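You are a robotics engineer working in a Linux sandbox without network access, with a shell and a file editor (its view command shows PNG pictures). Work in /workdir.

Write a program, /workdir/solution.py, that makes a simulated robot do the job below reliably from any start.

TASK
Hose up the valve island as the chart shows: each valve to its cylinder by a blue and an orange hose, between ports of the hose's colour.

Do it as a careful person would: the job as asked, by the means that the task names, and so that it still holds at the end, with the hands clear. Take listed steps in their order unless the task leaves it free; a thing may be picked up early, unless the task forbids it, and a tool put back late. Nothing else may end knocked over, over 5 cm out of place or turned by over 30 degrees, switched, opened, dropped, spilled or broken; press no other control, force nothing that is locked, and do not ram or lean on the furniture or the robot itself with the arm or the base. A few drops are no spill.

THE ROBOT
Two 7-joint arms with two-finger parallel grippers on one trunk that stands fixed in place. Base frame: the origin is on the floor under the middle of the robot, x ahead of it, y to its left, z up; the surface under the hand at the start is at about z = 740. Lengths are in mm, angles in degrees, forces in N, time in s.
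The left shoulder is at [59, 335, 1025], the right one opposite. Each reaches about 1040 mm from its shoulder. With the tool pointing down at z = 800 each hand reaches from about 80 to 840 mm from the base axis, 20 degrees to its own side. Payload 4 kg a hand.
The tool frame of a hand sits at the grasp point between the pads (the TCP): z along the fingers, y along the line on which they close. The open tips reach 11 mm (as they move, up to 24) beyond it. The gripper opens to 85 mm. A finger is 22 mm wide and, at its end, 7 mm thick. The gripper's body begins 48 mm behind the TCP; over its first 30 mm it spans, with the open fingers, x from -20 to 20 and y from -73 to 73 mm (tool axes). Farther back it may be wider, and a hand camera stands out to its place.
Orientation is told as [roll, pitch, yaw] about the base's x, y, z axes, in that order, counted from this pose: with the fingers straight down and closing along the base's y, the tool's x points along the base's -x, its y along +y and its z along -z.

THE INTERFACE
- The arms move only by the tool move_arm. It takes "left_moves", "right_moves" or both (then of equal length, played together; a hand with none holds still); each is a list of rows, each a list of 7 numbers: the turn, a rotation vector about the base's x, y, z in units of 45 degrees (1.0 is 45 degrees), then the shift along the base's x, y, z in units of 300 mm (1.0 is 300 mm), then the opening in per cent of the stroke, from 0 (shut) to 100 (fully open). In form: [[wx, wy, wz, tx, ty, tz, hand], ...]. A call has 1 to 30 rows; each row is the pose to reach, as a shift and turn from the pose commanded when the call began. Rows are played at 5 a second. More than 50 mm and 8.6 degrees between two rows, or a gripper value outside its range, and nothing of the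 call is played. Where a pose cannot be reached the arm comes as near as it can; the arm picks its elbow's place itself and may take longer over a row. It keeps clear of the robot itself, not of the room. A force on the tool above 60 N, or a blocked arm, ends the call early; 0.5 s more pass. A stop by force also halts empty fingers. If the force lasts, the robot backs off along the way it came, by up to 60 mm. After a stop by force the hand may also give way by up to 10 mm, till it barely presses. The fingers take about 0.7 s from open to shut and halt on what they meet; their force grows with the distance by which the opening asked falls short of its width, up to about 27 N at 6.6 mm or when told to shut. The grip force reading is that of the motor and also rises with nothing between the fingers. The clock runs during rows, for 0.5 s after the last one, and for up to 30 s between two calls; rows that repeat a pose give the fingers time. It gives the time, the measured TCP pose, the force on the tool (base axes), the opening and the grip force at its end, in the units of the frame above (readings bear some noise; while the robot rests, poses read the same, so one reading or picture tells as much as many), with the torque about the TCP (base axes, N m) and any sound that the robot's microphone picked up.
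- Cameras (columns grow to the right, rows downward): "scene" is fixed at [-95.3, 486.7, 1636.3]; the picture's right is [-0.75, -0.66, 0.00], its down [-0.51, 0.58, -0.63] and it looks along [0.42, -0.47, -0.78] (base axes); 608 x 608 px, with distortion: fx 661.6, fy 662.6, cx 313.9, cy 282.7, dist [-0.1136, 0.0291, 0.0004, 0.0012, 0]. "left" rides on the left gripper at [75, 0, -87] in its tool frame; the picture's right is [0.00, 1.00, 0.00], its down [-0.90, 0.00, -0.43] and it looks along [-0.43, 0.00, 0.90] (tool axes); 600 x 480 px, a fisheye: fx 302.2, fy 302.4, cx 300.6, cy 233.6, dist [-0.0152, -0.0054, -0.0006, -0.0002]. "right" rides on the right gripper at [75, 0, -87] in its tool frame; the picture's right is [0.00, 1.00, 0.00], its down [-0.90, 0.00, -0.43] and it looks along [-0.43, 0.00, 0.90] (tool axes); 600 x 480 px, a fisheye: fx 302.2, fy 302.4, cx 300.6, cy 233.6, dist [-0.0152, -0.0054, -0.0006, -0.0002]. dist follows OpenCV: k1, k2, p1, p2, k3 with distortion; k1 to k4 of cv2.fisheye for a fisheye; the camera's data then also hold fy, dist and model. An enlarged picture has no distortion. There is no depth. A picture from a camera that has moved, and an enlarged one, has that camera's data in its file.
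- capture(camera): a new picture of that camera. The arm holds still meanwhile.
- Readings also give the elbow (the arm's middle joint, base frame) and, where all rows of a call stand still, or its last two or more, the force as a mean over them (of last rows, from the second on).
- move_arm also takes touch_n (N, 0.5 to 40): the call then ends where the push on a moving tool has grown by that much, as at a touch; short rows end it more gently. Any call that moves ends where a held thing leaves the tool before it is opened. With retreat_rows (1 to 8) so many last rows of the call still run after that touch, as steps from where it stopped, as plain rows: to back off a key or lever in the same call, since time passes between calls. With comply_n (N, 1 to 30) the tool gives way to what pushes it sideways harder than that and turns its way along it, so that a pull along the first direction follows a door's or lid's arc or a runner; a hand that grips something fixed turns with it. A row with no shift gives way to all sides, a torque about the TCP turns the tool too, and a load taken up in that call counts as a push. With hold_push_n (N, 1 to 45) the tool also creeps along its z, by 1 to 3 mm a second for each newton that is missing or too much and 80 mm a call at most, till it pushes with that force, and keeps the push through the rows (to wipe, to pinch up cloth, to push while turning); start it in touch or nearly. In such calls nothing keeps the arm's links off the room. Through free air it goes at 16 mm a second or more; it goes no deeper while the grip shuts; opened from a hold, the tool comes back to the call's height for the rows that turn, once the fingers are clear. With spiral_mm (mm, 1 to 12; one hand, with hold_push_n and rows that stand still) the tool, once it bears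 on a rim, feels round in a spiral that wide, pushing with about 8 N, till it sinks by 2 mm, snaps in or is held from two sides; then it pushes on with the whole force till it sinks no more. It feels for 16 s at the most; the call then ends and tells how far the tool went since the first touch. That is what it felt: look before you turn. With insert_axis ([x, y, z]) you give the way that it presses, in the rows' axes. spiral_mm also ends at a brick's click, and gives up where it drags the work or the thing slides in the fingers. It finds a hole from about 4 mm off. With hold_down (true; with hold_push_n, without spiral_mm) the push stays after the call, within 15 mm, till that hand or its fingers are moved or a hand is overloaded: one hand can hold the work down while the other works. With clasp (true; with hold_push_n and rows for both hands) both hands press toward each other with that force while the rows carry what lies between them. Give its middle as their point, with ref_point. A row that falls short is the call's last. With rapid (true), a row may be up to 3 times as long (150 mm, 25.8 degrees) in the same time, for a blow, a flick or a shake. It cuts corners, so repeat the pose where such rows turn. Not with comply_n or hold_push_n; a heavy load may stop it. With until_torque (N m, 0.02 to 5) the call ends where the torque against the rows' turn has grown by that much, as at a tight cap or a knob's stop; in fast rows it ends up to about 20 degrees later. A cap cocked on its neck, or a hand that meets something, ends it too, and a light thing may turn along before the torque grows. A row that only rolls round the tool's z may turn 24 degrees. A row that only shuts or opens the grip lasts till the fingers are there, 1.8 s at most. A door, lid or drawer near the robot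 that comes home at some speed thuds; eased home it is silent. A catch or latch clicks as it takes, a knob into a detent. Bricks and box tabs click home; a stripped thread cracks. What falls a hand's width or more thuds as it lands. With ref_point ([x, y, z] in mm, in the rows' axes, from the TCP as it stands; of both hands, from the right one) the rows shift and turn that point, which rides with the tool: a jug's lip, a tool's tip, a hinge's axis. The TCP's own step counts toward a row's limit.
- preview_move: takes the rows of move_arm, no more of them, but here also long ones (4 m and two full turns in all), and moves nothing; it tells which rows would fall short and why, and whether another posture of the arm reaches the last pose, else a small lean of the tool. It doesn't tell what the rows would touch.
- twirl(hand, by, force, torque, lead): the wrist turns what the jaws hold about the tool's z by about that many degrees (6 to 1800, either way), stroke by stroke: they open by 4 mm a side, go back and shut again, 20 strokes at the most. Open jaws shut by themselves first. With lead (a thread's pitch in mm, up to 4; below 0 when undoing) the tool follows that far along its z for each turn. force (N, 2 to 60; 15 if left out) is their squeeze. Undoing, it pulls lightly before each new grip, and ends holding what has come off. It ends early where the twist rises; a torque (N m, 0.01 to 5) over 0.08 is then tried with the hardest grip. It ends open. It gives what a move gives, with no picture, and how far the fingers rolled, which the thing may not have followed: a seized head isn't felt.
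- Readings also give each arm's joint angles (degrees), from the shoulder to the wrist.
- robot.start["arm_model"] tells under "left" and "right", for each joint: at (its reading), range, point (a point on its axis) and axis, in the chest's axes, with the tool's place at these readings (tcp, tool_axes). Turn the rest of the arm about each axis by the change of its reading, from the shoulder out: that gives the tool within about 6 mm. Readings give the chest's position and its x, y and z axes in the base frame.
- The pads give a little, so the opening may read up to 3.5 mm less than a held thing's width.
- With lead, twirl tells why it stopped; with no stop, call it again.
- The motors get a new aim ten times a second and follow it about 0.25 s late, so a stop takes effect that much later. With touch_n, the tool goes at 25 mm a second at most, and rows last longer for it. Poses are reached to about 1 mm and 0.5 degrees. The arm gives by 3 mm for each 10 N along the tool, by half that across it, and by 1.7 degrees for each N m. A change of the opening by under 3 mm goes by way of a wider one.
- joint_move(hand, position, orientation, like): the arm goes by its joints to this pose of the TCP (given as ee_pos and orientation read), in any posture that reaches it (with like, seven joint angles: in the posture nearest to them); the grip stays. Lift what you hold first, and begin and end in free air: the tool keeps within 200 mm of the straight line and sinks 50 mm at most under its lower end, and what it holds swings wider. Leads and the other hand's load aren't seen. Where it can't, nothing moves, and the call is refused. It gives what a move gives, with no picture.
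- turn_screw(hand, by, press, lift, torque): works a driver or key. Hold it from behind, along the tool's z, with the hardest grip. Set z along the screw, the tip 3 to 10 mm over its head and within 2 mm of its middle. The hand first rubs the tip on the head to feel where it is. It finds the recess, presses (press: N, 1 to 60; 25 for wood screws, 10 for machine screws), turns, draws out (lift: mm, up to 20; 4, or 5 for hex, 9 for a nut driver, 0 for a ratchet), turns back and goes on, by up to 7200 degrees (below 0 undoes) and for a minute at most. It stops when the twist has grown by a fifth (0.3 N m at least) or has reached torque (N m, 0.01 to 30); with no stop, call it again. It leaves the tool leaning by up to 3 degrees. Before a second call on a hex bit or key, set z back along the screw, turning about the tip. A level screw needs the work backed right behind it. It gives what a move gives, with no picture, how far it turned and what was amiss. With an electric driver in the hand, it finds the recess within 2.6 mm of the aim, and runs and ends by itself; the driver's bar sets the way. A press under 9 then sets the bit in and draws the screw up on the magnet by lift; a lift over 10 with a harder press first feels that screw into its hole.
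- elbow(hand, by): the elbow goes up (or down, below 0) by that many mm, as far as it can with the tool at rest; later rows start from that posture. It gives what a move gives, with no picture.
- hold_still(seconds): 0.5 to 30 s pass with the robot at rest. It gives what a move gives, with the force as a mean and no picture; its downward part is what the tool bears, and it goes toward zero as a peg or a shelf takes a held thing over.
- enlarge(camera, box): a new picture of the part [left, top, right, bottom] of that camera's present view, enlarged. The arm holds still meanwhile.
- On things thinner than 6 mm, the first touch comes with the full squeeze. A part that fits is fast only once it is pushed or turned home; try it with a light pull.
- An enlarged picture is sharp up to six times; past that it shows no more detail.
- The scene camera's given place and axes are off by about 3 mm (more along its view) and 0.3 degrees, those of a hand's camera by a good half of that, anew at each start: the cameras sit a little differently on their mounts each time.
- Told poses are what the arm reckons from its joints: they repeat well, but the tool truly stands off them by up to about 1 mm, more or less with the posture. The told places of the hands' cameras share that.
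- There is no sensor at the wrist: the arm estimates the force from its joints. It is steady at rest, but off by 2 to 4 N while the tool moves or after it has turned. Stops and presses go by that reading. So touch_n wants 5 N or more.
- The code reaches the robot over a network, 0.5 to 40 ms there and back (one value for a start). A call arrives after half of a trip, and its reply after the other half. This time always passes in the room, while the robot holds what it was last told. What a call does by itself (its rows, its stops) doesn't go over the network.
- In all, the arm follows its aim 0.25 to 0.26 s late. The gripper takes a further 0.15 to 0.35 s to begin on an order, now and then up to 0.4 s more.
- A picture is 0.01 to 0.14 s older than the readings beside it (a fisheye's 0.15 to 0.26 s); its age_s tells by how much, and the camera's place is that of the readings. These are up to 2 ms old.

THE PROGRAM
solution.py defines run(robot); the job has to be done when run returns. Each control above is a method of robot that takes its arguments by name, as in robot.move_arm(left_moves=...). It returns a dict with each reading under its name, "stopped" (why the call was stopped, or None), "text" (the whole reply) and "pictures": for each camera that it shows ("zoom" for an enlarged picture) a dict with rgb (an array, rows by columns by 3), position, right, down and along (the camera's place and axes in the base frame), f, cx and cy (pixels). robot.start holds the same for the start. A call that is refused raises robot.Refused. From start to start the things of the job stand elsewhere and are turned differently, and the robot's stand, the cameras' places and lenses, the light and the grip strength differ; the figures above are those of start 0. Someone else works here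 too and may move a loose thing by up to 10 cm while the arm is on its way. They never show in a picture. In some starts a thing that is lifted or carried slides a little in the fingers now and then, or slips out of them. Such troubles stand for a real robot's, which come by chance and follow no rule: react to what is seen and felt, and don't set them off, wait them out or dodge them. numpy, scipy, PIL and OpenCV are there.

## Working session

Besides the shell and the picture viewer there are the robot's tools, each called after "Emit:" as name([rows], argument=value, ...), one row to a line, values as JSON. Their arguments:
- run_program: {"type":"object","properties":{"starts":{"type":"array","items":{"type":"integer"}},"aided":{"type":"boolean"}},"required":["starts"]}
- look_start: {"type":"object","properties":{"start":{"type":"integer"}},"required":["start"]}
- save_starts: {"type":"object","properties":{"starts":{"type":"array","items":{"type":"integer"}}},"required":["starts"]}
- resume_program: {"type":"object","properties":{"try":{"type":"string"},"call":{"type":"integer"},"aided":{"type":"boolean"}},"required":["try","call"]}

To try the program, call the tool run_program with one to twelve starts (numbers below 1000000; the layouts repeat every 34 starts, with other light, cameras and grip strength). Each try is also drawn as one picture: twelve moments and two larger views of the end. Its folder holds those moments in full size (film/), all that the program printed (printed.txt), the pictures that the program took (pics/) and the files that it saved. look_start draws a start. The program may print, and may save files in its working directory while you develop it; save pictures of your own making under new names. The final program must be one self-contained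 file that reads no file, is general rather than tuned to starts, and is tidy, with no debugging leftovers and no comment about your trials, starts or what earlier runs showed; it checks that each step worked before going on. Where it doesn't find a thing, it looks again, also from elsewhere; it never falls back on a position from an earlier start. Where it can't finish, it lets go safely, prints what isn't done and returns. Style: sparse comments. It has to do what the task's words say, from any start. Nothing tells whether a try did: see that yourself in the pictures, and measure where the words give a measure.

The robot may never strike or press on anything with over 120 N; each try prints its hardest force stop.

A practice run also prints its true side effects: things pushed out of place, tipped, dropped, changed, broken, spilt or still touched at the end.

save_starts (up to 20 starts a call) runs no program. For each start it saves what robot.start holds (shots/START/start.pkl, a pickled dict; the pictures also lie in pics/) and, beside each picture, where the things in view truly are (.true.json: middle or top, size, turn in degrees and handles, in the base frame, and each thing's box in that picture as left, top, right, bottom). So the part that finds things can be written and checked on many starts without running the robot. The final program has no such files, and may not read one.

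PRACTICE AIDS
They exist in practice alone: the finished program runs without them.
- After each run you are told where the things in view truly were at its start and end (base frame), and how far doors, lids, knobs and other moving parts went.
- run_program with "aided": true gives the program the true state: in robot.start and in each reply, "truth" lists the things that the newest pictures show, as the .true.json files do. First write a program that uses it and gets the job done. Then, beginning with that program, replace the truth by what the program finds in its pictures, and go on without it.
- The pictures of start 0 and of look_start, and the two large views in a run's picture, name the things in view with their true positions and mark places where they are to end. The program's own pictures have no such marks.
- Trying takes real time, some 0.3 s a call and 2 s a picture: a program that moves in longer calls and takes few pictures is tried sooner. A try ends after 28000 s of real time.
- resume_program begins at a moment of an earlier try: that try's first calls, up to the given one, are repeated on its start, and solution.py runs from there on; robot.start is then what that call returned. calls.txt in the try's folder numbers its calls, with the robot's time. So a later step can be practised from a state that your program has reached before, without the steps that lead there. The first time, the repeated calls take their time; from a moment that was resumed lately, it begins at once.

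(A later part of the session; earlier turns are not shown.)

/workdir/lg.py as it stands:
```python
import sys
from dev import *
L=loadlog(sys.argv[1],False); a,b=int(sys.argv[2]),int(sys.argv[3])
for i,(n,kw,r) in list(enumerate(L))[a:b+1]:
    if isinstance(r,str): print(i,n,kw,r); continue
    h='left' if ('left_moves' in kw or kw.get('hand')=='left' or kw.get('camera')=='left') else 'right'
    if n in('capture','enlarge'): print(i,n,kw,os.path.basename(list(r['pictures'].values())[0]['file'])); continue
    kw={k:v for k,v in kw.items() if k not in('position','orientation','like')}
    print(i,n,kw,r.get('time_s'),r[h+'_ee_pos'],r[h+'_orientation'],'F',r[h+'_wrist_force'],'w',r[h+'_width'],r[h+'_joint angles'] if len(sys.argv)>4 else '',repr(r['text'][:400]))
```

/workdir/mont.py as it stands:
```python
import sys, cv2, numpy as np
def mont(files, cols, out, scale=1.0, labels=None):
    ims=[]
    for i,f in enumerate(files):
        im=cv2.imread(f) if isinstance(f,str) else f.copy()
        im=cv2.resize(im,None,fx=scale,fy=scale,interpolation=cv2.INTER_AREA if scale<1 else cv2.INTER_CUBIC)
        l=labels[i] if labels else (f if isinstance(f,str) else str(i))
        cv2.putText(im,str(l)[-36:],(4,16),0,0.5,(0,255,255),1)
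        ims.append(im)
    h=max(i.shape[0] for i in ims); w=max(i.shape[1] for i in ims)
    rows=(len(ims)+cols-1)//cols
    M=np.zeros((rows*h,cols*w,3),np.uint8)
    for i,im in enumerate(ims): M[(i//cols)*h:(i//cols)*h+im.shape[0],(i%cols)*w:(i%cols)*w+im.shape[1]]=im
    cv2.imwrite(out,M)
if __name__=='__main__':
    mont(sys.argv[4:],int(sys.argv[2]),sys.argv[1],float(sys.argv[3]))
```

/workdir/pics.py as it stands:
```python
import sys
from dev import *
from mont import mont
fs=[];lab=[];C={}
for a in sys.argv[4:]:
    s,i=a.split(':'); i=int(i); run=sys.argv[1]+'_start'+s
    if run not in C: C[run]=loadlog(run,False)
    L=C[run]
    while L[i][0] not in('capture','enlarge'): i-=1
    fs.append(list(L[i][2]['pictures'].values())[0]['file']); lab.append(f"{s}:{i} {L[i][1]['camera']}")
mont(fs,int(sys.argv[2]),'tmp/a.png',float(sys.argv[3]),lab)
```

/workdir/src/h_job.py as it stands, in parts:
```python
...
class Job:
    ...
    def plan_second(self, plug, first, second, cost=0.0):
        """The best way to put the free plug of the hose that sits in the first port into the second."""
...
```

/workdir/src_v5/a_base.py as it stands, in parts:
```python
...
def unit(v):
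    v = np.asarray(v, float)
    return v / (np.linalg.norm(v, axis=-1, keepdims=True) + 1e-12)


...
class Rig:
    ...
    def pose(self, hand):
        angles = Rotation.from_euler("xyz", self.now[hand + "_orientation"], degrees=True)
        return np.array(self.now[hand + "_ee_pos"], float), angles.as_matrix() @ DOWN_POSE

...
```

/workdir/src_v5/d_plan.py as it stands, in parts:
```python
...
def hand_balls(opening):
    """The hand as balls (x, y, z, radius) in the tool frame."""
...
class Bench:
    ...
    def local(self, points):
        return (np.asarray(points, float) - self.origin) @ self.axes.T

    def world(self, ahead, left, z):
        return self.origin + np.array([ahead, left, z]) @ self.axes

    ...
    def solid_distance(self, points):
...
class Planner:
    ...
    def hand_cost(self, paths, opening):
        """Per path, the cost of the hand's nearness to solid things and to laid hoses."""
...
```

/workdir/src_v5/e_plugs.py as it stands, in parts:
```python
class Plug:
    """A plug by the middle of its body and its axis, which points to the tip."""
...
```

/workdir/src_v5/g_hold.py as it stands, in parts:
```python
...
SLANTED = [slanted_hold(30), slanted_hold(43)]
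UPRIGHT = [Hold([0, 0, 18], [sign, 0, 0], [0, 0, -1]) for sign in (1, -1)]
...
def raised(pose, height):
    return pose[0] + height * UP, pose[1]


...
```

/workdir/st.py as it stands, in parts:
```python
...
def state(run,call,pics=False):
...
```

Emit:
run_program(starts=[70,71,73,75,76,77,78,53,54,55,56,57])

```text
start 70: the program ran to its end; ended at 1084 s after 499 calls; force stops 0; side effects: none; picture: runs/020_start70/film.png
truly, at the start (base frame, mm): blue air hose middle [426.0, 158.0, 743.0]; blue hose plug middle [398.0, -25.0, 747.0], turned -7.0 degrees; blue hose plug middle [442.0, 342.0, 747.0], turned -7.0 degrees; blue air hose middle [454.0, 50.0, 743.0]; blue hose plug middle [458.0, -135.0, 747.0], turned 3.0 degrees; blue hose plug middle [449.0, 235.0, 747.0], turned -3.0 degrees; blue air hose middle [557.0, 101.0, 743.0]; blue hose plug middle [544.0, -83.0, 747.0], turned -2.0 degrees; blue hose plug middle [559.0, 285.0, 747.0], turned -2.0 degrees; orange air hose middle [403.0, -372.0, 743.0]; orange hose plug middle [421.0, -188.0, 747.0], turned -7.0 degrees; orange hose plug middle [374.0, -554.0, 747.0], turned -7.0 degrees; orange air hose middle [552.0, -428.0, 745.0]; orange hose plug middle [466.0, -265.0, 747.0], turned 20.0 degrees; orange hose plug middle [666.0, -571.0, 747.0], turned 52.0 degrees; orange air hose middle [530.0, -364.0, 743.0]
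truly, at the end (base frame, mm): blue air hose middle [677.0, -68.0, 875.0]; blue hose plug middle [660.0, -187.0, 798.0], turned -63.0 degrees; blue hose plug middle [660.0, 35.0, 796.0], turned 90.0 degrees; blue air hose middle [698.0, -191.0, 870.0]; blue hose plug middle [660.0, -290.0, 797.0], turned -90.0 degrees; blue hose plug middle [660.0, -112.0, 797.0], turned 91.0 degrees; blue air hose middle [691.0, -259.0, 860.0]; blue hose plug middle [660.0, -150.0, 797.0], turned -89.0 degrees; blue hose plug middle [660.0, -385.0, 797.0], turned 140.0 degrees; orange air hose middle [652.0, -266.0, 863.0]; orange hose plug middle [620.0, -150.0, 797.0], turned 65.0 degrees; orange hose plug middle [620.0, -385.0, 797.0], turned -64.0 degrees; orange air hose middle [633.0, -211.0, 885.0]; orange hose plug middle [620.0, -290.0, 797.0], turned 125.0 degrees; orange hose plug middle [620.0, -112.0, 797.0], turned 159.0 degrees; orange air hose middle [639.0, -83.0, 875.0]

start 71: the program ran to its end; ended at 1090 s after 506 calls; force stops 0; side effects: none; picture: runs/020_start71/film.png
truly, at the start (base frame, mm): blue air hose middle [354.0, 196.0, 743.0]; blue hose plug middle [348.0, 12.0, 747.0], turned 0.0 degrees; blue hose plug middle [349.0, 381.0, 747.0], turned 0.0 degrees; blue air hose middle [417.0, 174.0, 743.0]; blue hose plug middle [418.0, -10.0, 747.0], turned 2.0 degrees; blue hose plug middle [403.0, 359.0, 747.0], turned 2.0 degrees; blue air hose middle [475.0, 227.0, 743.0]; blue hose plug middle [491.0, 43.0, 747.0], turned 7.0 degrees; blue hose plug middle [448.0, 410.0, 747.0], turned 7.0 degrees; orange air hose middle [386.0, -374.0, 743.0]; orange hose plug middle [350.0, -193.0, 747.0], turned 9.0 degrees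; orange hose plug middle [410.0, -557.0, 747.0], turned 9.0 degrees; orange air hose middle [423.0, -311.0, 743.0]; orange hose plug middle [406.0, -127.0, 747.0], turned 3.0 degrees; orange hose plug middle [427.0, -496.0, 747.0], turned 3.0 degrees; orange air hose middle [481.0, -246.0, 743.0]
truly, at the end (base frame, mm): blue air hose middle [631.0, 29.0, 874.0]; blue hose plug middle [610.0, -88.0, 797.0], turned -94.0 degrees; blue hose plug middle [610.0, 135.0, 797.0], turned 90.0 degrees; blue air hose middle [649.0, -90.0, 868.0]; blue hose plug middle [610.0, -190.0, 797.0], turned -90.0 degrees; blue hose plug middle [610.0, -12.0, 797.0], turned 93.0 degrees; blue air hose middle [642.0, -159.0, 859.0]; blue hose plug middle [610.0, -50.0, 797.0], turned -91.0 degrees; blue hose plug middle [610.0, -285.0, 797.0], turned 141.0 degrees; orange air hose middle [597.0, 19.0, 869.0]; orange hose plug middle [570.0, -88.0, 797.0], turned 90.0 degrees; orange hose plug middle [570.0, 135.0, 798.0], turned -90.0 degrees; orange air hose middle [594.0, -173.0, 868.0]; orange hose plug middle [570.0, -50.0, 797.0], turned 65.0 degrees; orange hose plug middle [571.0, -285.0, 797.0], turned -112.0 degrees; orange air hose middle [600.0, -108.0, 879.0]

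start 73: the program ran to its end; ended at 1133 s after 532 calls; force stops 0; side effects: none; picture: runs/020_start73/film.png
truly, at the start (base frame, mm): blue air hose middle [359.0, 216.0, 743.0]; blue hose plug middle [361.0, 31.0, 747.0], turned 3.0 degrees; blue hose plug middle [345.0, 400.0, 747.0], turned 3.0 degrees; blue air hose middle [430.0, 160.0, 743.0]; blue hose plug middle [430.0, -25.0, 747.0], turned 2.0 degrees; blue hose plug middle [419.0, 344.0, 747.0], turned 2.0 degrees; blue air hose middle [505.0, 176.0, 743.0]; blue hose plug middle [477.0, -7.0, 747.0], turned -7.0 degrees; blue hose plug middle [530.0, 360.0, 747.0], turned -8.0 degrees; orange air hose middle [354.0, -198.0, 743.0]; orange hose plug middle [318.0, -17.0, 747.0], turned 9.0 degrees; orange hose plug middle [379.0, -381.0, 747.0], turned 10.0 degrees; orange air hose middle [413.0, -325.0, 743.0]; orange hose plug middle [425.0, -141.0, 747.0], turned -5.0 degrees; orange hose plug middle [390.0, -509.0, 747.0], turned -5.0 degrees; orange air hose middle [504.0, -296.0, 743.0]
truly, at the end (base frame, mm): blue air hose middle [635.0, 17.0, 872.0]; blue hose plug middle [610.0, -88.0, 798.0], turned -89.0 degrees; blue hose plug middle [610.0, 135.0, 797.0], turned 55.0 degrees; blue air hose middle [648.0, -93.0, 871.0]; blue hose plug middle [610.0, -190.0, 797.0], turned -83.0 degrees; blue hose plug middle [610.0, -12.0, 797.0], turned 90.0 degrees; blue air hose middle [641.0, -165.0, 863.0]; blue hose plug middle [610.0, -50.0, 797.0], turned -115.0 degrees; blue hose plug middle [610.0, -285.0, 797.0], turned 142.0 degrees; orange air hose middle [588.0, 30.0, 876.0]; orange hose plug middle [570.0, 135.0, 797.0], turned 90.0 degrees; orange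 hose plug middle [570.0, -88.0, 797.0], turned -64.0 degrees; orange air hose middle [599.0, -109.0, 878.0]; orange hose plug middle [570.0, -12.0, 797.0], turned 64.0 degrees; orange hose plug middle [570.0, -190.0, 797.0], turned -89.0 degrees; orange air hose middle [599.0, -163.0, 867.0]

start 75: the program ran to its end; ended at 1236 s after 557 calls; force stops 0; side effects: none; picture: runs/020_start75/film.png
truly, at the start (base frame, mm): blue air hose middle [331.0, 252.0, 743.0]; blue hose plug middle [319.0, 68.0, 747.0], turned -2.0 degrees; blue hose plug middle [331.0, 436.0, 747.0], turned -2.0 degrees; blue air hose middle [271.0, 58.0, 743.0]; blue hose plug middle [263.0, -127.0, 747.0], turned 0.0 degrees; blue hose plug middle [267.0, 242.0, 747.0], turned -1.0 degrees; blue air hose middle [431.0, 163.0, 743.0]; blue hose plug middle [394.0, -18.0, 747.0], turned -10.0 degrees; blue hose plug middle [457.0, 346.0, 747.0], turned -10.0 degrees; orange air hose middle [434.0, -340.0, 743.0]; orange hose plug middle [390.0, -161.0, 747.0], turned 12.0 degrees; orange hose plug middle [467.0, -522.0, 747.0], turned 12.0 degrees; orange air hose middle [331.0, -288.0, 743.0]; orange hose plug middle [319.0, -104.0, 747.0], turned 2.0 degrees; orange hose plug middle [332.0, -473.0, 747.0], turned 2.0 degrees; orange air hose middle [371.0, -229.0, 743.0]
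truly, at the end (base frame, mm): blue air hose middle [575.0, 15.0, 874.0]; blue hose plug middle [560.0, -88.0, 797.0], turned -90.0 degrees; blue hose plug middle [560.0, 135.0, 797.0], turned 65.0 degrees; blue air hose middle [582.0, -90.0, 882.0]; blue hose plug middle [560.0, -190.0, 797.0], turned -66.0 degrees; blue hose plug middle [560.0, -12.0, 797.0], turned 90.0 degrees; blue air hose middle [578.0, -159.0, 871.0]; blue hose plug middle [560.0, -50.0, 797.0], turned -90.0 degrees; blue hose plug middle [560.0, -285.0, 797.0], turned 154.0 degrees; orange air hose middle [548.0, -108.0, 880.0]; orange hose plug middle [520.0, -12.0, 797.0], turned 65.0 degrees; orange hose plug middle [520.0, -189.0, 798.0], turned -91.0 degrees; orange air hose middle [545.0, 18.0, 872.0]; orange hose plug middle [520.0, 135.0, 797.0], turned 60.0 degrees; orange hose plug middle [520.0, -88.0, 797.0], turned -75.0 degrees; orange air hose middle [555.0, -168.0, 860.0]

start 76: the program ran to its end; ended at 1277 s after 592 calls; force stops 0; side effects: none; picture: runs/020_start76/film.png
truly, at the start (base frame, mm): blue air hose middle [360.0, 236.0, 743.0]; blue hose plug middle [339.0, 53.0, 747.0], turned -5.0 degrees; blue hose plug middle [370.0, 420.0, 747.0], turned -5.0 degrees; blue air hose middle [425.0, 242.0, 743.0]; blue hose plug middle [428.0, 57.0, 747.0], turned 3.0 degrees; blue hose plug middle [411.0, 426.0, 747.0], turned 3.0 degrees; blue air hose middle [494.0, 232.0, 743.0]; blue hose plug middle [477.0, 48.0, 747.0], turned -4.0 degrees; blue hose plug middle [501.0, 416.0, 747.0], turned -4.0 degrees; orange air hose middle [399.0, -153.0, 744.0]; orange hose plug middle [381.0, 31.0, 747.0], turned 2.0 degrees; orange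 hose plug middle [446.0, -329.0, 747.0], turned 30.0 degrees; orange air hose middle [397.0, -248.0, 743.0]; orange hose plug middle [420.0, -65.0, 747.0], turned -9.0 degrees; orange hose plug middle [362.0, -429.0, 747.0], turned -8.0 degrees; orange air hose middle [505.0, -232.0, 743.0]
truly, at the end (base frame, mm): blue air hose middle [625.0, 80.0, 877.0]; blue hose plug middle [610.0, -38.0, 797.0], turned -64.0 degrees; blue hose plug middle [611.0, 185.0, 797.0], turned 91.0 degrees; blue air hose middle [630.0, -109.0, 870.0]; blue hose plug middle [610.0, 0.0, 797.0], turned -90.0 degrees; blue hose plug middle [610.0, -235.0, 797.0], turned 141.0 degrees; blue air hose middle [633.0, -39.0, 881.0]; blue hose plug middle [610.0, -140.0, 797.0], turned -36.0 degrees; blue hose plug middle [610.0, 38.0, 797.0], turned 91.0 degrees; orange air hose middle [594.0, -124.0, 867.0]; orange hose plug middle [570.0, 0.0, 797.0], turned 64.0 degrees; orange hose plug middle [570.0, -235.0, 797.0], turned -113.0 degrees; orange air hose middle [601.0, -40.0, 876.0]; orange hose plug middle [570.0, 38.0, 797.0], turned 65.0 degrees; orange hose plug middle [570.0, -140.0, 797.0], turned -49.0 degrees; orange air hose middle [597.0, 71.0, 871.0]

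start 77: the program ran to its end; ended at 1071 s after 507 calls; force stops 0; side effects: none; picture: runs/020_start77/film.png
truly, at the start (base frame, mm): blue air hose middle [395.0, 212.0, 743.0]; blue hose plug middle [367.0, 30.0, 747.0], turned -7.0 degrees; blue hose plug middle [412.0, 396.0, 747.0], turned -7.0 degrees; blue air hose middle [475.0, 113.0, 743.0]; blue hose plug middle [424.0, -64.0, 747.0], turned -15.0 degrees; blue hose plug middle [516.0, 293.0, 747.0], turned -15.0 degrees; blue air hose middle [407.0, 131.0, 743.0]; blue hose plug middle [375.0, -51.0, 747.0], turned -8.0 degrees; blue hose plug middle [427.0, 314.0, 747.0], turned -8.0 degrees; orange air hose middle [329.0, -287.0, 743.0]; orange hose plug middle [316.0, -102.0, 747.0], turned 2.0 degrees; orange hose plug middle [330.0, -471.0, 747.0], turned 2.0 degrees; orange air hose middle [379.0, -313.0, 743.0]; orange hose plug middle [367.0, -129.0, 747.0], turned 2.0 degrees; orange hose plug middle [380.0, -497.0, 747.0], turned 2.0 degrees; orange air hose middle [484.0, -207.0, 743.0]
truly, at the end (base frame, mm): blue air hose middle [632.0, -21.0, 873.0]; blue hose plug middle [610.0, -138.0, 797.0], turned -65.0 degrees; blue hose plug middle [610.0, 85.0, 797.0], turned 90.0 degrees; blue air hose middle [642.0, -214.0, 863.0]; blue hose plug middle [610.0, -100.0, 797.0], turned -115.0 degrees; blue hose plug middle [610.0, -335.0, 797.0], turned 140.0 degrees; blue air hose middle [647.0, -143.0, 872.0]; blue hose plug middle [610.0, -240.0, 797.0], turned -90.0 degrees; blue hose plug middle [610.0, -62.0, 797.0], turned 90.0 degrees; orange air hose middle [587.0, -19.0, 875.0]; orange hose plug middle [570.0, 85.0, 797.0], turned 90.0 degrees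; orange hose plug middle [570.0, -138.0, 797.0], turned -65.0 degrees; orange air hose middle [600.0, -161.0, 877.0]; orange hose plug middle [570.0, -62.0, 797.0], turned 66.0 degrees; orange hose plug middle [570.0, -240.0, 797.0], turned -116.0 degrees; orange air hose middle [593.0, -215.0, 872.0]

start 78: the program ran to its end; ended at 1181 s after 519 calls; force stops 0; side effects: none; picture: runs/020_start78/film.png
truly, at the start (base frame, mm): blue air hose middle [297.0, 104.0, 743.0]; blue hose plug middle [286.0, -80.0, 747.0], turned -6.0 degrees; blue hose plug middle [294.0, 289.0, 747.0], turned -1.0 degrees; blue air hose middle [280.0, -4.0, 743.0]; blue hose plug middle [263.0, -188.0, 747.0], turned -3.0 degrees; blue hose plug middle [286.0, 181.0, 747.0], turned -4.0 degrees; blue air hose middle [437.0, 146.0, 743.0]; blue hose plug middle [437.0, -39.0, 747.0], turned 2.0 degrees; blue hose plug middle [425.0, 330.0, 747.0], turned 2.0 degrees; orange air hose middle [365.0, -451.0, 745.0]; orange hose plug middle [391.0, -272.0, 747.0], turned 2.0 degrees; orange hose plug middle [296.0, -620.0, 747.0], turned -21.0 degrees; orange air hose middle [354.0, -437.0, 743.0]; orange hose plug middle [343.0, -253.0, 747.0], turned 1.0 degrees; orange hose plug middle [355.0, -622.0, 747.0], turned 2.0 degrees; orange air hose middle [382.0, -361.0, 743.0]
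truly, at the end (base frame, mm): blue air hose middle [581.0, -212.0, 882.0]; blue hose plug middle [560.0, -289.0, 798.0], turned -90.0 degrees; blue hose plug middle [560.0, -112.0, 797.0], turned 65.0 degrees; blue air hose middle [584.0, -83.0, 870.0]; blue hose plug middle [560.0, -188.0, 798.0], turned -90.0 degrees; blue hose plug middle [560.0, 35.0, 797.0], turned 90.0 degrees; blue air hose middle [576.0, -265.0, 873.0]; blue hose plug middle [560.0, -150.0, 797.0], turned -116.0 degrees; blue hose plug middle [560.0, -385.0, 797.0], turned 141.0 degrees; orange air hose middle [546.0, -80.0, 871.0]; orange hose plug middle [520.0, 35.0, 797.0], turned 66.0 degrees; orange hose plug middle [520.0, -187.0, 797.0], turned -90.0 degrees; orange air hose middle [556.0, -192.0, 875.0]; orange hose plug middle [520.0, -112.0, 798.0], turned 64.0 degrees; orange hose plug middle [520.0, -290.0, 797.0], turned -39.0 degrees; orange air hose middle [548.0, -266.0, 867.0]

start 53: the program ran to its end; ended at 1097 s after 501 calls; force stops 0; side effects: none; picture: runs/020_start53/film.png
truly, at the start (base frame, mm): blue air hose middle [427.0, 291.0, 743.0]; blue hose plug middle [438.0, 107.0, 747.0], turned 5.0 degrees; blue hose plug middle [404.0, 475.0, 747.0], turned 5.0 degrees; blue air hose middle [382.0, 202.0, 743.0]; blue hose plug middle [403.0, 19.0, 747.0], turned 8.0 degrees; blue hose plug middle [350.0, 384.0, 747.0], turned 8.0 degrees; blue air hose middle [507.0, 190.0, 743.0]; blue hose plug middle [468.0, 9.0, 747.0], turned -11.0 degrees; blue hose plug middle [535.0, 372.0, 747.0], turned -11.0 degrees; orange air hose middle [329.0, -268.0, 743.0]; orange hose plug middle [331.0, -83.0, 747.0], turned -3.0 degrees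; orange hose plug middle [315.0, -452.0, 747.0], turned -3.0 degrees; orange air hose middle [431.0, -335.0, 743.0]; orange hose plug middle [420.0, -151.0, 747.0], turned 2.0 degrees; orange hose plug middle [431.0, -520.0, 747.0], turned 2.0 degrees; orange air hose middle [491.0, -303.0, 743.0]
truly, at the end (base frame, mm): blue air hose middle [624.0, 30.0, 876.0]; blue hose plug middle [610.0, -88.0, 797.0], turned -63.0 degrees; blue hose plug middle [610.0, 135.0, 797.0], turned 96.0 degrees; blue air hose middle [635.0, -87.0, 879.0]; blue hose plug middle [610.0, -190.0, 798.0], turned -59.0 degrees; blue hose plug middle [610.0, -12.0, 797.0], turned 93.0 degrees; blue air hose middle [634.0, -161.0, 868.0]; blue hose plug middle [610.0, -50.0, 797.0], turned -91.0 degrees; blue hose plug middle [610.0, -285.0, 797.0], turned 139.0 degrees; orange air hose middle [595.0, 18.0, 872.0]; orange hose plug middle [570.0, 135.0, 797.0], turned 65.0 degrees; orange hose plug middle [571.0, -88.0, 797.0], turned -91.0 degrees; orange air hose middle [596.0, -161.0, 868.0]; orange hose plug middle [570.0, -50.0, 797.0], turned 90.0 degrees; orange hose plug middle [570.0, -285.0, 797.0], turned -38.0 degrees; orange air hose middle [595.0, -113.0, 879.0]

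start 54: the program ran to its end; ended at 494 s after 225 calls; force stops 0; side effects: none; picture: runs/020_start54/film.png
truly, at the start (base frame, mm): blue air hose middle [346.0, 298.0, 744.0]; blue hose plug middle [381.0, 117.0, 747.0], turned 21.0 degrees; blue hose plug middle [324.0, 482.0, 747.0], turned 3.0 degrees; blue air hose middle [362.0, 202.0, 743.0]; blue hose plug middle [315.0, 23.0, 747.0], turned -13.0 degrees; blue hose plug middle [398.0, 383.0, 747.0], turned -13.0 degrees; blue air hose middle [405.0, 167.0, 743.0]; blue hose plug middle [360.0, -13.0, 747.0], turned -13.0 degrees; blue hose plug middle [443.0, 348.0, 747.0], turned -13.0 degrees; orange air hose middle [258.0, -245.0, 743.0]; orange hose plug middle [259.0, -60.0, 747.0], turned -2.0 degrees; orange hose plug middle [245.0, -429.0, 747.0], turned -2.0 degrees; orange air hose middle [316.0, -331.0, 743.0]; orange hose plug middle [326.0, -146.0, 747.0], turned -5.0 degrees; orange hose plug middle [296.0, -514.0, 747.0], turned -5.0 degrees; orange air hose middle [375.0, -314.0, 743.0]
truly, at the end (base frame, mm): blue air hose middle [362.0, 316.0, 743.0]; blue hose plug middle [382.0, 133.0, 747.0], turned 3.0 degrees; blue hose plug middle [318.0, 494.0, 747.0], turned 13.0 degrees; blue air hose middle [485.0, -78.0, 816.0]; blue hose plug middle [510.0, -190.0, 797.0], turned -89.0 degrees; blue hose plug middle [406.0, 59.0, 750.0], turned 19.0 degrees; blue air hose middle [525.0, -166.0, 874.0]; blue hose plug middle [509.0, -50.0, 797.0], turned -115.0 degrees; blue hose plug middle [510.0, -285.0, 798.0], turned 141.0 degrees; orange air hose middle [258.0, -245.0, 743.0]; orange hose plug middle [259.0, -60.0, 747.0], turned -2.0 degrees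; orange hose plug middle [245.0, -429.0, 747.0], turned -2.0 degrees; orange air hose middle [316.0, -331.0, 743.0]; orange hose plug middle [326.0, -146.0, 747.0], turned -5.0 degrees; orange hose plug middle [296.0, -514.0, 747.0], turned -5.0 degrees; orange air hose middle [375.0, -314.0, 743.0]
Not done: the free end of a blue hose could not be put in
The blue hose between ports 2 and 5 from the left has not been laid.
The blue hose between ports 4 and 1 from the left has not been laid.
The orange hose between ports 3 and 6 from the left has not been laid.
The orange hose between ports 2 and 5 from the left has not been laid.
The orange hose between ports 4 and 1 from the left has not been laid.

start 55: the program ran to its end; ended at 1075 s after 507 calls; force stops 0; side effects: none; picture: runs/020_start55/film.png
truly, at the start (base frame, mm): blue air hose middle [434.0, 149.0, 743.0]; blue hose plug middle [440.0, -36.0, 747.0], turned 3.0 degrees; blue hose plug middle [418.0, 333.0, 747.0], turned 3.0 degrees; blue air hose middle [478.0, 95.0, 743.0]; blue hose plug middle [475.0, -89.0, 747.0], turned 1.0 degrees; blue hose plug middle [469.0, 280.0, 747.0], turned 1.0 degrees; blue air hose middle [554.0, 54.0, 743.0]; blue hose plug middle [521.0, -128.0, 747.0], turned -8.0 degrees; blue hose plug middle [575.0, 237.0, 747.0], turned -9.0 degrees; orange air hose middle [407.0, -451.0, 743.0]; orange hose plug middle [387.0, -267.0, 747.0], turned 4.0 degrees; orange hose plug middle [415.0, -635.0, 747.0], turned 4.0 degrees; orange air hose middle [528.0, -458.0, 744.0]; orange hose plug middle [435.0, -301.0, 747.0], turned 37.0 degrees; orange hose plug middle [583.0, -633.0, 747.0], turned 15.0 degrees; orange air hose middle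 [476.0, -273.0, 743.0]
truly, at the end (base frame, mm): blue air hose middle [675.0, -71.0, 876.0]; blue hose plug middle [660.0, -188.0, 797.0], turned -90.0 degrees; blue hose plug middle [660.0, 35.0, 797.0], turned 90.0 degrees; blue air hose middle [684.0, -260.0, 869.0]; blue hose plug middle [661.0, -150.0, 797.0], turned -90.0 degrees; blue hose plug middle [660.0, -385.0, 798.0], turned 141.0 degrees; blue air hose middle [686.0, -190.0, 880.0]; blue hose plug middle [660.0, -111.0, 798.0], turned -88.0 degrees; blue hose plug middle [660.0, -290.0, 797.0], turned 116.0 degrees; orange air hose middle [646.0, -265.0, 868.0]; orange hose plug middle [620.0, -150.0, 797.0], turned 65.0 degrees; orange hose plug middle [620.0, -385.0, 797.0], turned -39.0 degrees; orange air hose middle [645.0, -213.0, 880.0]; orange hose plug middle [621.0, -290.0, 797.0], turned 65.0 degrees; orange hose plug middle [620.0, -112.0, 797.0], turned -140.0 degrees; orange air hose middle [648.0, -81.0, 870.0]

start 56: the program ran to its end; ended at 1048 s after 490 calls; force stops 0; side effects: none; picture: runs/020_start56/film.png
truly, at the start (base frame, mm): blue air hose middle [400.0, 31.0, 743.0]; blue hose plug middle [381.0, -152.0, 747.0], turned -4.0 degrees; blue hose plug middle [408.0, 216.0, 747.0], turned -4.0 degrees; blue air hose middle [455.0, 42.0, 743.0]; blue hose plug middle [440.0, -142.0, 747.0], turned -3.0 degrees; blue hose plug middle [459.0, 226.0, 747.0], turned -3.0 degrees; blue air hose middle [541.0, 20.0, 743.0]; blue hose plug middle [515.0, -162.0, 747.0], turned -6.0 degrees; blue hose plug middle [556.0, 204.0, 747.0], turned -6.0 degrees; orange air hose middle [388.0, -441.0, 743.0]; orange hose plug middle [390.0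, -257.0, 747.0], turned -2.0 degrees; orange hose plug middle [375.0, -625.0, 747.0], turned -2.0 degrees; orange air hose middle [480.0, -454.0, 743.0]; orange hose plug middle [479.0, -269.0, 747.0], turned -1.0 degrees; orange hose plug middle [470.0, -638.0, 747.0], turned -1.0 degrees; orange air hose middle [542.0, -419.0, 743.0]
truly, at the end (base frame, mm): blue air hose middle [689.0, -315.0, 866.0]; blue hose plug middle [660.0, -200.0, 797.0], turned -114.0 degrees; blue hose plug middle [660.0, -435.0, 798.0], turned 116.0 degrees; blue air hose middle [688.0, -241.0, 879.0]; blue hose plug middle [660.0, -162.0, 797.0], turned -116.0 degrees; blue hose plug middle [660.0, -340.0, 797.0], turned 116.0 degrees; blue air hose middle [677.0, -122.0, 876.0]; blue hose plug middle [660.0, -238.0, 797.0], turned -89.0 degrees; blue hose plug middle [660.0, -15.0, 798.0], turned 90.0 degrees; orange air hose middle [657.0, -242.0, 874.0]; orange hose plug middle [620.0, -162.0, 796.0], turned 65.0 degrees; orange hose plug middle [620.0, -340.0, 798.0], turned -65.0 degrees; orange air hose middle [653.0, -317.0, 863.0]; orange hose plug middle [620.0, -200.0, 797.0], turned 65.0 degrees; orange hose plug middle [620.0, -435.0, 797.0], turned -65.0 degrees; orange air hose middle [634.0, -133.0, 877.0]

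start 57: the program ran to its end; ended at 1115 s after 529 calls; force stops 0; side effects: none; picture: runs/020_start57/film.png
truly, at the start (base frame, mm): blue air hose middle [395.0, 246.0, 743.0]; blue hose plug middle [392.0, 62.0, 747.0], turned 1.0 degrees; blue hose plug middle [387.0, 431.0, 747.0], turned 1.0 degrees; blue air hose middle [524.0, 246.0, 743.0]; blue hose plug middle [481.0, 66.0, 747.0], turned -12.0 degrees; blue hose plug middle [556.0, 428.0, 747.0], turned -12.0 degrees; blue air hose middle [579.0, 234.0, 743.0]; blue hose plug middle [522.0, 59.0, 747.0], turned -16.0 degrees; blue hose plug middle [626.0, 413.0, 747.0], turned -16.0 degrees; orange air hose middle [398.0, -288.0, 743.0]; orange hose plug middle [389.0, -104.0, 747.0], turned 1.0 degrees; orange hose plug middle [395.0, -472.0, 747.0], turned 1.0 degrees; orange air hose middle [456.0, -210.0, 743.0]; orange hose plug middle [435.0, -27.0, 747.0], turned 5.0 degrees; orange hose plug middle [465.0, -395.0, 747.0], turned 5.0 degrees; orange air hose middle [538.0, -346.0, 743.0]
truly, at the end (base frame, mm): blue air hose middle [692.0, -162.0, 862.0]; blue hose plug middle [660.0, -50.0, 797.0], turned -91.0 degrees; blue hose plug middle [660.0, -285.0, 797.0], turned 115.0 degrees; blue air hose middle [695.0, -93.0, 874.0]; blue hose plug middle [660.0, -190.0, 797.0], turned -90.0 degrees; blue hose plug middle [660.0, -12.0, 798.0], turned 104.0 degrees; blue air hose middle [681.0, 30.0, 874.0]; blue hose plug middle [660.0, -88.0, 797.0], turned -65.0 degrees; blue hose plug middle [660.0, 135.0, 797.0], turned 89.0 degrees; orange air hose middle [648.0, -110.0, 878.0]; orange hose plug middle [620.0, -12.0, 797.0], turned 64.0 degrees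; orange hose plug middle [620.0, -190.0, 797.0], turned -89.0 degrees; orange air hose middle [653.0, -167.0, 860.0]; orange hose plug middle [620.0, -50.0, 797.0], turned 90.0 degrees; orange hose plug middle [620.0, -285.0, 797.0], turned -114.0 degrees; orange air hose middle [643.0, 18.0, 873.0]
```

```bash
cd /workdir; diff -rq src src_v5; grep -v "landings\|chart" runs/020_start54/dbg.txt | cut -c1-230 | sed -n 4,110p
```

```text
[33 84s] hoses [[(2, 'blue'), (5, 'blue')], [(1, 'blue'), (4, 'blue')], [(3, 'blue'), (0, 'blue')], [(2, 'orange'), (5, 'orange')], [(1, 'orange'), (4, 'orange')], [(3, 'orange'), (0, 'orange')]]
[51 119s]   cand [-29.  394.5 746.7] 2.48 7.22
[51 119s]   cand [-73.4 429.8 746.7] 2.48 7.9
[51 119s]   cand [-146.7  528.8  746.7] 2.48 12.04
[51 119s]   cand [-110.8   39.   746.7] 2.48 10.67
[51 119s]   cand [-155.5   75.1  746.7] 2.48 11.86
[51 119s] LEAD right (5, 'blue') [-29.  394.5 746.7] rest [-138.   -37.7    0. ] room 48.99 back -130.03 7.22 0
[56 158s] close True [745.7  76.9   2.5  -3.2] [ 1.5 -0.1  0. ] [6.8 6.8 6.8]
[57 158s] preview every row is in reach
[62 165s] in hand [-0.4 -0.2  2.5 -0.1  0.1 15.4] 0.26 15.6
[70 195s] in hand [-0.5  0.   2.2  1.2  0.3 15.5] 0.3 15.6
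[72 198s] touch [-0.3  0.5  5.4] [-0.7  1.1 -4.1] and): the force on the tool changed
[75 202s] bore down 3 [ 0.3  0.  -4. ] [ 1.2 -0.3  7.5] 15.6 snap
[77 204s] seated at [11.9  0.1  0.5]
[81 211s]    obs done
[85 215s]   cand [-124.2  -53.6  746.7] [-1.   0.2  0. ] True 244.94 19.9 1.0 834.69 off 21.06 doubt 0.61
[85 215s] TRAIL right (2, 'blue') back 154.97 1.67 0
[90 234s] close True [747.8 349.4   6.7   3.1] [ 1.1 -0.   0. ] [4.5 5.9 6. ]
[91 234s] preview every row is in reach
[96 241s] in hand [ 1.1 -0.3  5.8 -0.4 -0.1 15.2] 0.26 15.6
[100 252s] in hand [ 1.  -0.3  5.5 -0.2 -0.9 15. ] 0.46 15.6
[102 256s] touch [-0.8  0.4  6.6] [ 1.  -1.8  0.8] and): the force on the tool changed
[107 261s] bore down 5 [ 0.6 -0.4 -5.9] [ 1.1  0.6 16. ] 15.6 snap
[109 264s] seated at [12.7 -0.2  0.4]
[113 270s]    obs done
[131 297s]   cand [-73.  429.6 746.7] 1.09 10.27
[131 297s]   cand [-155.1   75.6  746.7] 1.09 8.09
[131 297s]   cand [-146.7  528.7  746.7] 4.44 13.15
[131 297s]   cand [-90.8 169.9 746.7] 4.44 14.77
[131 297s] LEAD left (4, 'blue') [-155.1   75.6  746.7] rest [-157.7   37.8    0. ] room 62.15 back 179.97 8.09 0
[137 338s] close True [746.9 257.1  -0.7   6.5] [1.  0.9 0. ] [7.2 7.2 7.2]
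[138 338s] preview every row is in reach
[143 345s] in hand [-0.  -0.4  2.  -0.5 -0.7 15.3] 0.18 15.6
[152 376s] in hand [-0.2 -0.3  1.6 -0.4 -1.  15.2] 0.24 15.6
[154 379s] touch [0.5 0.9 6.4] [-0.1 -1.2  0.6] nd): the force on the tool changed 
[158 384s] bore down 4 [-0.1  0.1 -5. ] [ 0.3 -0.2  8.7] 15.6 snap
[160 386s] seated at [12.4  0.6  0.4]
[163 391s] withdraw None [inf inf inf inf inf inf inf inf inf inf inf inf inf inf inf inf]
[164 391s]    obs done
[168 399s]   cand [-61.6 107.8 746.7] [-0.2  1.   0. ] True 268.03 47.6 1.0 842.18 off 118.83 doubt 2.14
[168 399s] START OVER
[168 399s]    REFUSED joint_move it found no way there; nothing moved
[170 408s]    REFUSED joint_move it found no way there; nothing moved
[172 411s]    REFUSED joint_move it found no way there; nothing moved
[174 413s]    REFUSED joint_move it found no way there; nothing moved
[176 417s]    REFUSED joint_move it found no way there; nothing moved
[178 419s]    REFUSED joint_move it found no way there; nothing moved
[183 425s]   cand [-62.5 109.  746.7] [-0.3  0.9  0. ] True 269.47 60.91 0.99 843.56 off 118.83 doubt 2.41
[183 425s] START OVER
[183 425s]    REFUSED joint_move it found no way there; nothing moved
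[185 432s]    REFUSED joint_move it found no way there; nothing moved
[187 434s]    REFUSED joint_move it found no way there; nothing moved
[189 437s]    REFUSED joint_move it found no way there; nothing moved
[191 440s]    REFUSED joint_move it found no way there; nothing moved
[193 443s]    REFUSED joint_move it found no way there; nothing moved
[198 449s]   cand [-62.7 108.3 746.7] [-0.3  1.   0. ] True 268.91 57.23 0.98 849.99 off 118.32 doubt 2.33
[198 449s] START OVER
[198 449s]    REFUSED joint_move it found no way there; nothing moved
[200 456s]    REFUSED joint_move it found no way there; nothing moved
[202 458s]    REFUSED joint_move it found no way there; nothing moved
[204 461s]    REFUSED joint_move it found no way there; nothing moved
[206 464s]    REFUSED joint_move it found no way there; nothing moved
[208 467s]    REFUSED joint_move it found no way there; nothing moved
[213 473s]   cand [-62.9 109.1 746.7] [-0.3  0.9  0. ] True 269.68 60.02 0.99 842.76 off 118.58 doubt 2.39
[213 473s] START OVER
[213 473s]    REFUSED joint_move it found no way there; nothing moved
[215 479s]    REFUSED joint_move it found no way there; nothing moved
[217 482s]    REFUSED joint_move it found no way there; nothing moved
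[219 484s]    REFUSED joint_move it found no way there; nothing moved
[221 488s]    REFUSED joint_move it found no way there; nothing moved
[223 490s]    REFUSED joint_move it found no way there; nothing moved
[223 490s] Traceback (most recent call last):
  File "solution.py", line 1820, in run
    job.work()
    ~~~~~~~~^^
  File "solution.py", line 1792, in work
    self.lay_hose(ports)
    ~~~~~~~~~~~~~^^^^^^^
  File "solution.py", line 1784, in lay_hose
    raise GiveUp(f"the free end of a {colour} hose could not be put in")
<run_path>.GiveUp: the free end of a blue hose could not be put in
```

View /workdir/runs/020_start54/film.png

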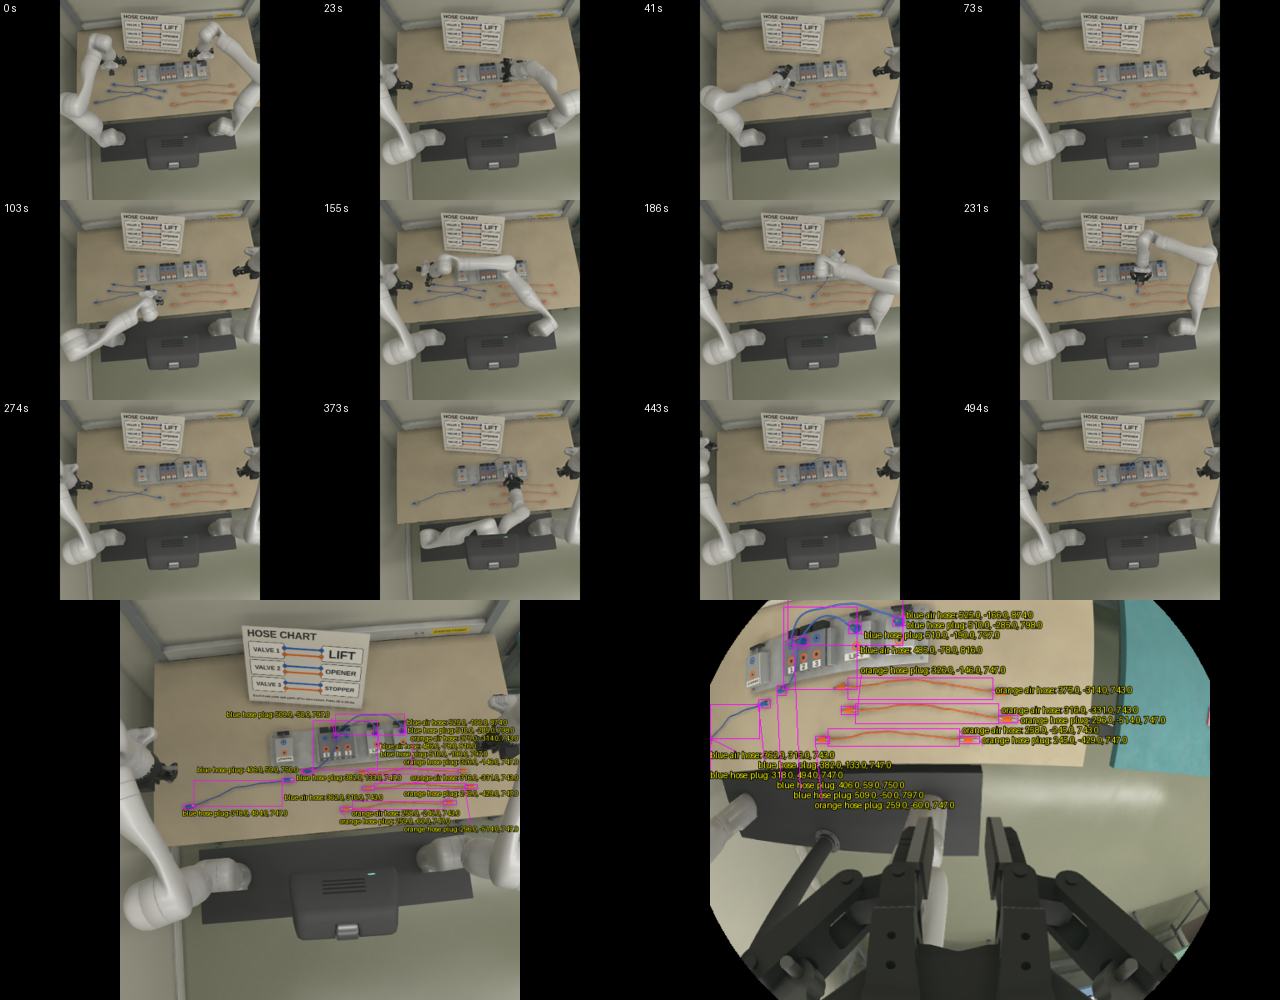

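```bash
cd /workdir && python3 lg.py 020_start54 140 170 j | cut -c1-190; python3 pics.py 020 4 0.75 54:117 54:122 54:164 54:166 54:168 54:183; cat > t45.py <<'E'
from st import *
job,L,V=state('020_start54',168); P=job.plan; b=job.bench
plug=Plug('blue',b.world(-61.6,107.8,746.7),unit(np.array([-0.2,1,0.])))
first,second=(4,'blue'),(1,'blue')
print(job.plan_second(plug,first,second))
for hold in UPRIGHT+SLANTED:
    beg=[raised(hold.pose(plug.centre,plug.axis),h) for h in (200,90,0,35)]
    p,r=beg[2]; balls=hand_balls(26); c=p+balls[:,:3]@r.T; g=b.solid_distance(c)-balls[:,3]
    print(P.hand_cost([beg],26),g.min(),balls[g.argmin()],b.local(c[g.argmin()]))
E
python3 t45.py
```

```text
140 move_arm {'left_moves': 7, 'touch_n': 8} 341.8 [318.9, 38.8, 767.0] [-0.1, 30.3, 77.0] F [-1.6, 0.6, -0.8] w 31.5 [35.0, 41.0, 13.3, 130.4, -87.8, 38.2, 162.2] "left joints allow a turn 
141 move_arm {'left_moves': 3} 343.4 [318.9, 38.8, 767.1] [-0.1, 30.3, 77.0] F [-1.4, 0.5, -0.5] w 15.6 [35.0, 40.9, 13.3, 130.4, -87.8, 38.2, 162.2] "left joints allow a turn about the tool
142 move_arm {'left_moves': 4} 344.7 [318.9, 38.3, 796.7] [-0.1, 30.3, 76.9] F [-0.7, 0.5, -0.5] w 15.6 [35.8, 35.8, 14.3, 130.0, -80.0, 38.6, 153.3] "left joints allow a turn about the tool
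143 enlarge {'camera': 'left', 'box': [209, 157, 393, 340]} 170_zoom.png
144 move_arm {'left_moves': 23} 349.9 [330.8, 334.7, 1080.1] [0.4, 30.0, 77.2] F [0.0, -0.4, -1.1] w 15.6 [13.7, 6.7, 46.0, 102.7, -25.0, 95.3, 138.6] "left joints allow a turn about the too
145 move_arm {'left_moves': 11} 352.6 [330.8, 334.1, 1127.8] [-0.1, 29.9, 77.5] F [0.6, 0.2, -1.0] w 15.6 [14.1, 4.1, 45.2, 95.9, -24.5, 102.0, 133.3] "left joints allow a turn about the too
146 move_arm {'left_moves': 19} 357.0 [318.8, -17.1, 1128.3] [-0.3, 30.0, 137.5] F [-0.2, -0.2, -0.9] w 15.6 [-27.8, -12.5, -70.0, 101.2, -12.7, 53.3, 2.4] "left joints allow a turn about th
147 move_arm {'left_moves': 11} 359.7 [322.1, -20.2, 1087.9] [0.1, 30.1, 138.3] F [0.1, -0.8, -2.0] w 15.6 [-34.9, -11.0, -79.3, 107.0, -11.6, 45.2, 0.6] "left joints allow a turn about the 
148 move_arm {'left_moves': 15} 363.2 [429.8, -116.6, 1039.8] [0.4, 30.1, 138.0] F [-0.3, -1.1, 0.0] w 15.6 [-90.0, -28.5, -119.2, 91.7, -37.4, 46.6, 22.6] "left joints allow a turn about th
149 move_arm {'left_moves': 21} 367.9 [418.7, -159.3, 974.4] [-32.9, -12.7, 77.3] F [1.3, 1.4, -1.2] w 15.6 [-89.5, -43.0, -137.0, 76.5, 4.9, 53.9, 44.0] "left joints allow a turn about the 
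150 move_arm {'left_moves': 21} 372.7 [405.0, -190.8, 901.7] [0.1, -59.8, -0.2] F [2.0, 3.8, -0.8] w 15.6 [-92.0, -50.6, -164.6, 89.2, 67.3, 51.7, 51.3] "left joints allow a turn about the t
151 move_arm {'left_moves': 13} 375.8 [489.5, -190.1, 837.5] [0.1, -60.3, -0.1] F [2.5, 3.5, -0.9] w 15.6 [-93.3, -61.9, -150.7, 84.6, 63.3, 36.4, 51.4] "left joints allow a turn about the t
152 enlarge {'camera': 'left', 'box': [209, 157, 393, 340]} 181_zoom.png
153 move_arm {'left_moves': 5, 'touch_n': 12} 377.5 [489.8, -190.5, 826.8] [0.2, -59.8, -0.2] F [0.1, 0.5, 0.1] w 15.6 [-93.5, -62.9, -150.6, 84.2, 63.0, 35.8, 51.1] "left joints allow a tur
154 move_arm {'left_moves': 7, 'touch_n': 7} 379.3 [490.2, -189.4, 817.4] [0.3, -60.1, 0.0] F [0.0, -0.7, 0.7] w 15.6 [-93.1, -64.3, -150.0, 84.0, 62.8, 35.4, 50.0] "left joints allow a turn
155 move_arm {'left_moves': 3} 380.4 [490.1, -189.4, 817.4] [0.2, -60.3, 0.1] F [-1.7, 0.6, 4.8] w 15.6 [-92.9, -64.5, -149.8, 83.9, 62.7, 35.5, 49.8] "left joints allow a turn about the too
156 move_arm {'left_moves': 3} 381.5 [489.7, -189.4, 816.9] [0.4, -60.2, -0.3] F [-3.0, 2.2, 8.3] w 15.6 [-92.9, -64.5, -149.7, 84.1, 62.9, 35.1, 49.8] "left joints allow a turn about the to
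157 move_arm {'left_moves': 3} 382.7 [489.8, -188.9, 816.0] [-0.8, -60.3, 0.4] F [-1.9, 2.1, 10.1] w 15.6 [-92.5, -64.6, -148.9, 84.8, 63.5, 34.0, 48.4] "left joints allow a turn about the t
158 move_arm {'left_moves': 3} 383.8 [490.1, -189.3, 812.4] [0.0, -60.0, -0.1] F [0.4, 0.3, 8.8] w 15.6 [-92.8, -64.9, -149.3, 84.2, 63.0, 34.5, 49.2] "left joints allow a turn about the too
159 move_arm {'left_moves': 3} 384.9 [490.2, -189.3, 812.4] [0.0, -59.9, -0.1] F [0.2, -0.1, 3.8] w 15.6 [-92.8, -64.8, -149.4, 84.2, 62.8, 34.5, 49.4] "left joints allow a turn about the to
160 move_arm {'left_moves': 3} 386.0 [490.1, -189.3, 812.4] [0.1, -60.0, -0.1] F [-0.3, -0.4, 0.5] w 15.6 [-92.8, -64.9, -149.3, 84.2, 62.8, 34.5, 49.4] "left joints allow a turn about the t
161 move_arm {'left_moves': 3} 387.7 [490.1, -189.3, 812.4] [0.1, -60.0, -0.1] F [-0.6, -0.1, 0.1] w 27.2 [-92.8, -64.9, -149.3, 84.2, 62.8, 34.5, 49.4] "left joints allow a turn about the t
162 move_arm {'left_moves': 6} 389.4 [447.5, -190.0, 832.8] [0.1, -59.9, -0.1] F [0.8, 0.2, 0.3] w 27.2 [-88.8, -61.4, -150.7, 87.1, 61.5, 38.3, 49.6] "left joints allow a turn about the too
163 move_arm {'left_moves': 5} 391.4 [378.9, -190.0, 912.7] [0.1, -59.9, -0.1] F [-0.1, -0.4, -0.2] w 27.2 [-90.7, -48.9, -167.4, 90.0, 67.1, 55.6, 50.7] "left joints allow a turn about the 
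164 enlarge {'camera': 'scene', 'box': [100, 100, 500, 500]} 193_zoom.png
165 joint_move {'hand': 'left'} 397.1 [404.3, -99.0, 1051.3] [6.2, 1.5, 0.9] F [-2.2, -1.6, -1.9] w 27.2 [-111.6, -45.0, -130.0, 47.8, -28.8, 102.7, 146.5] ''
166 enlarge {'camera': 'left', 'box': [165, 1, 436, 272]} 196_zoom.png
167 move_arm {'left_moves': 7} 399.1 [457.4, 0.7, 1035.1] [-2.8, 15.2, 29.3] F [-2.3, -1.7, -0.9] w 27.2 [-126.5, -39.8, -127.5, 64.8, -42.0, 99.0, 141.9] "left joints allow a turn about the
168 enlarge {'camera': 'left', 'box': [164, 0, 436, 271]} 198_zoom.png
169 joint_move {'hand': 'left', 'position': [404.68155245341643, -190.211232436637, 901.6914647774308], 'orientation': [-4.6590156466750734e-18, -60.000000000029985, -0.026987507755412393], 
170 joint_move {'hand': 'left'} 408.2 [299.9, 409.9, 1219.8] [0.0, 0.0, 180.0] F [-3.4, -3.6, -1.1] w 27.2 [0.1, -7.4, 15.1, 81.1, 2.0, 106.1, 15.5] ''
calibration 0.05244704214878689 [0.15 0.19 0.08] [3 4 8 8 8 8 8 8 6 7 4 6]
None
[inf] -6.409999150532485 [-7.5  16.5  19.91  3.5 ] [-43.95 103.69 744.79]
[inf] -6.409999150532485 [ -7.5  -16.5   19.91   3.5 ] [-46.9  118.4  744.79]
[inf] -5.308175562836254 [-7.5  16.5  19.91  3.5 ] [-43.74 102.64 745.89]
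[inf] -5.316780311258526 [  0.   26.5 -52.   21. ] [-25.71  63.62 803.68]
```

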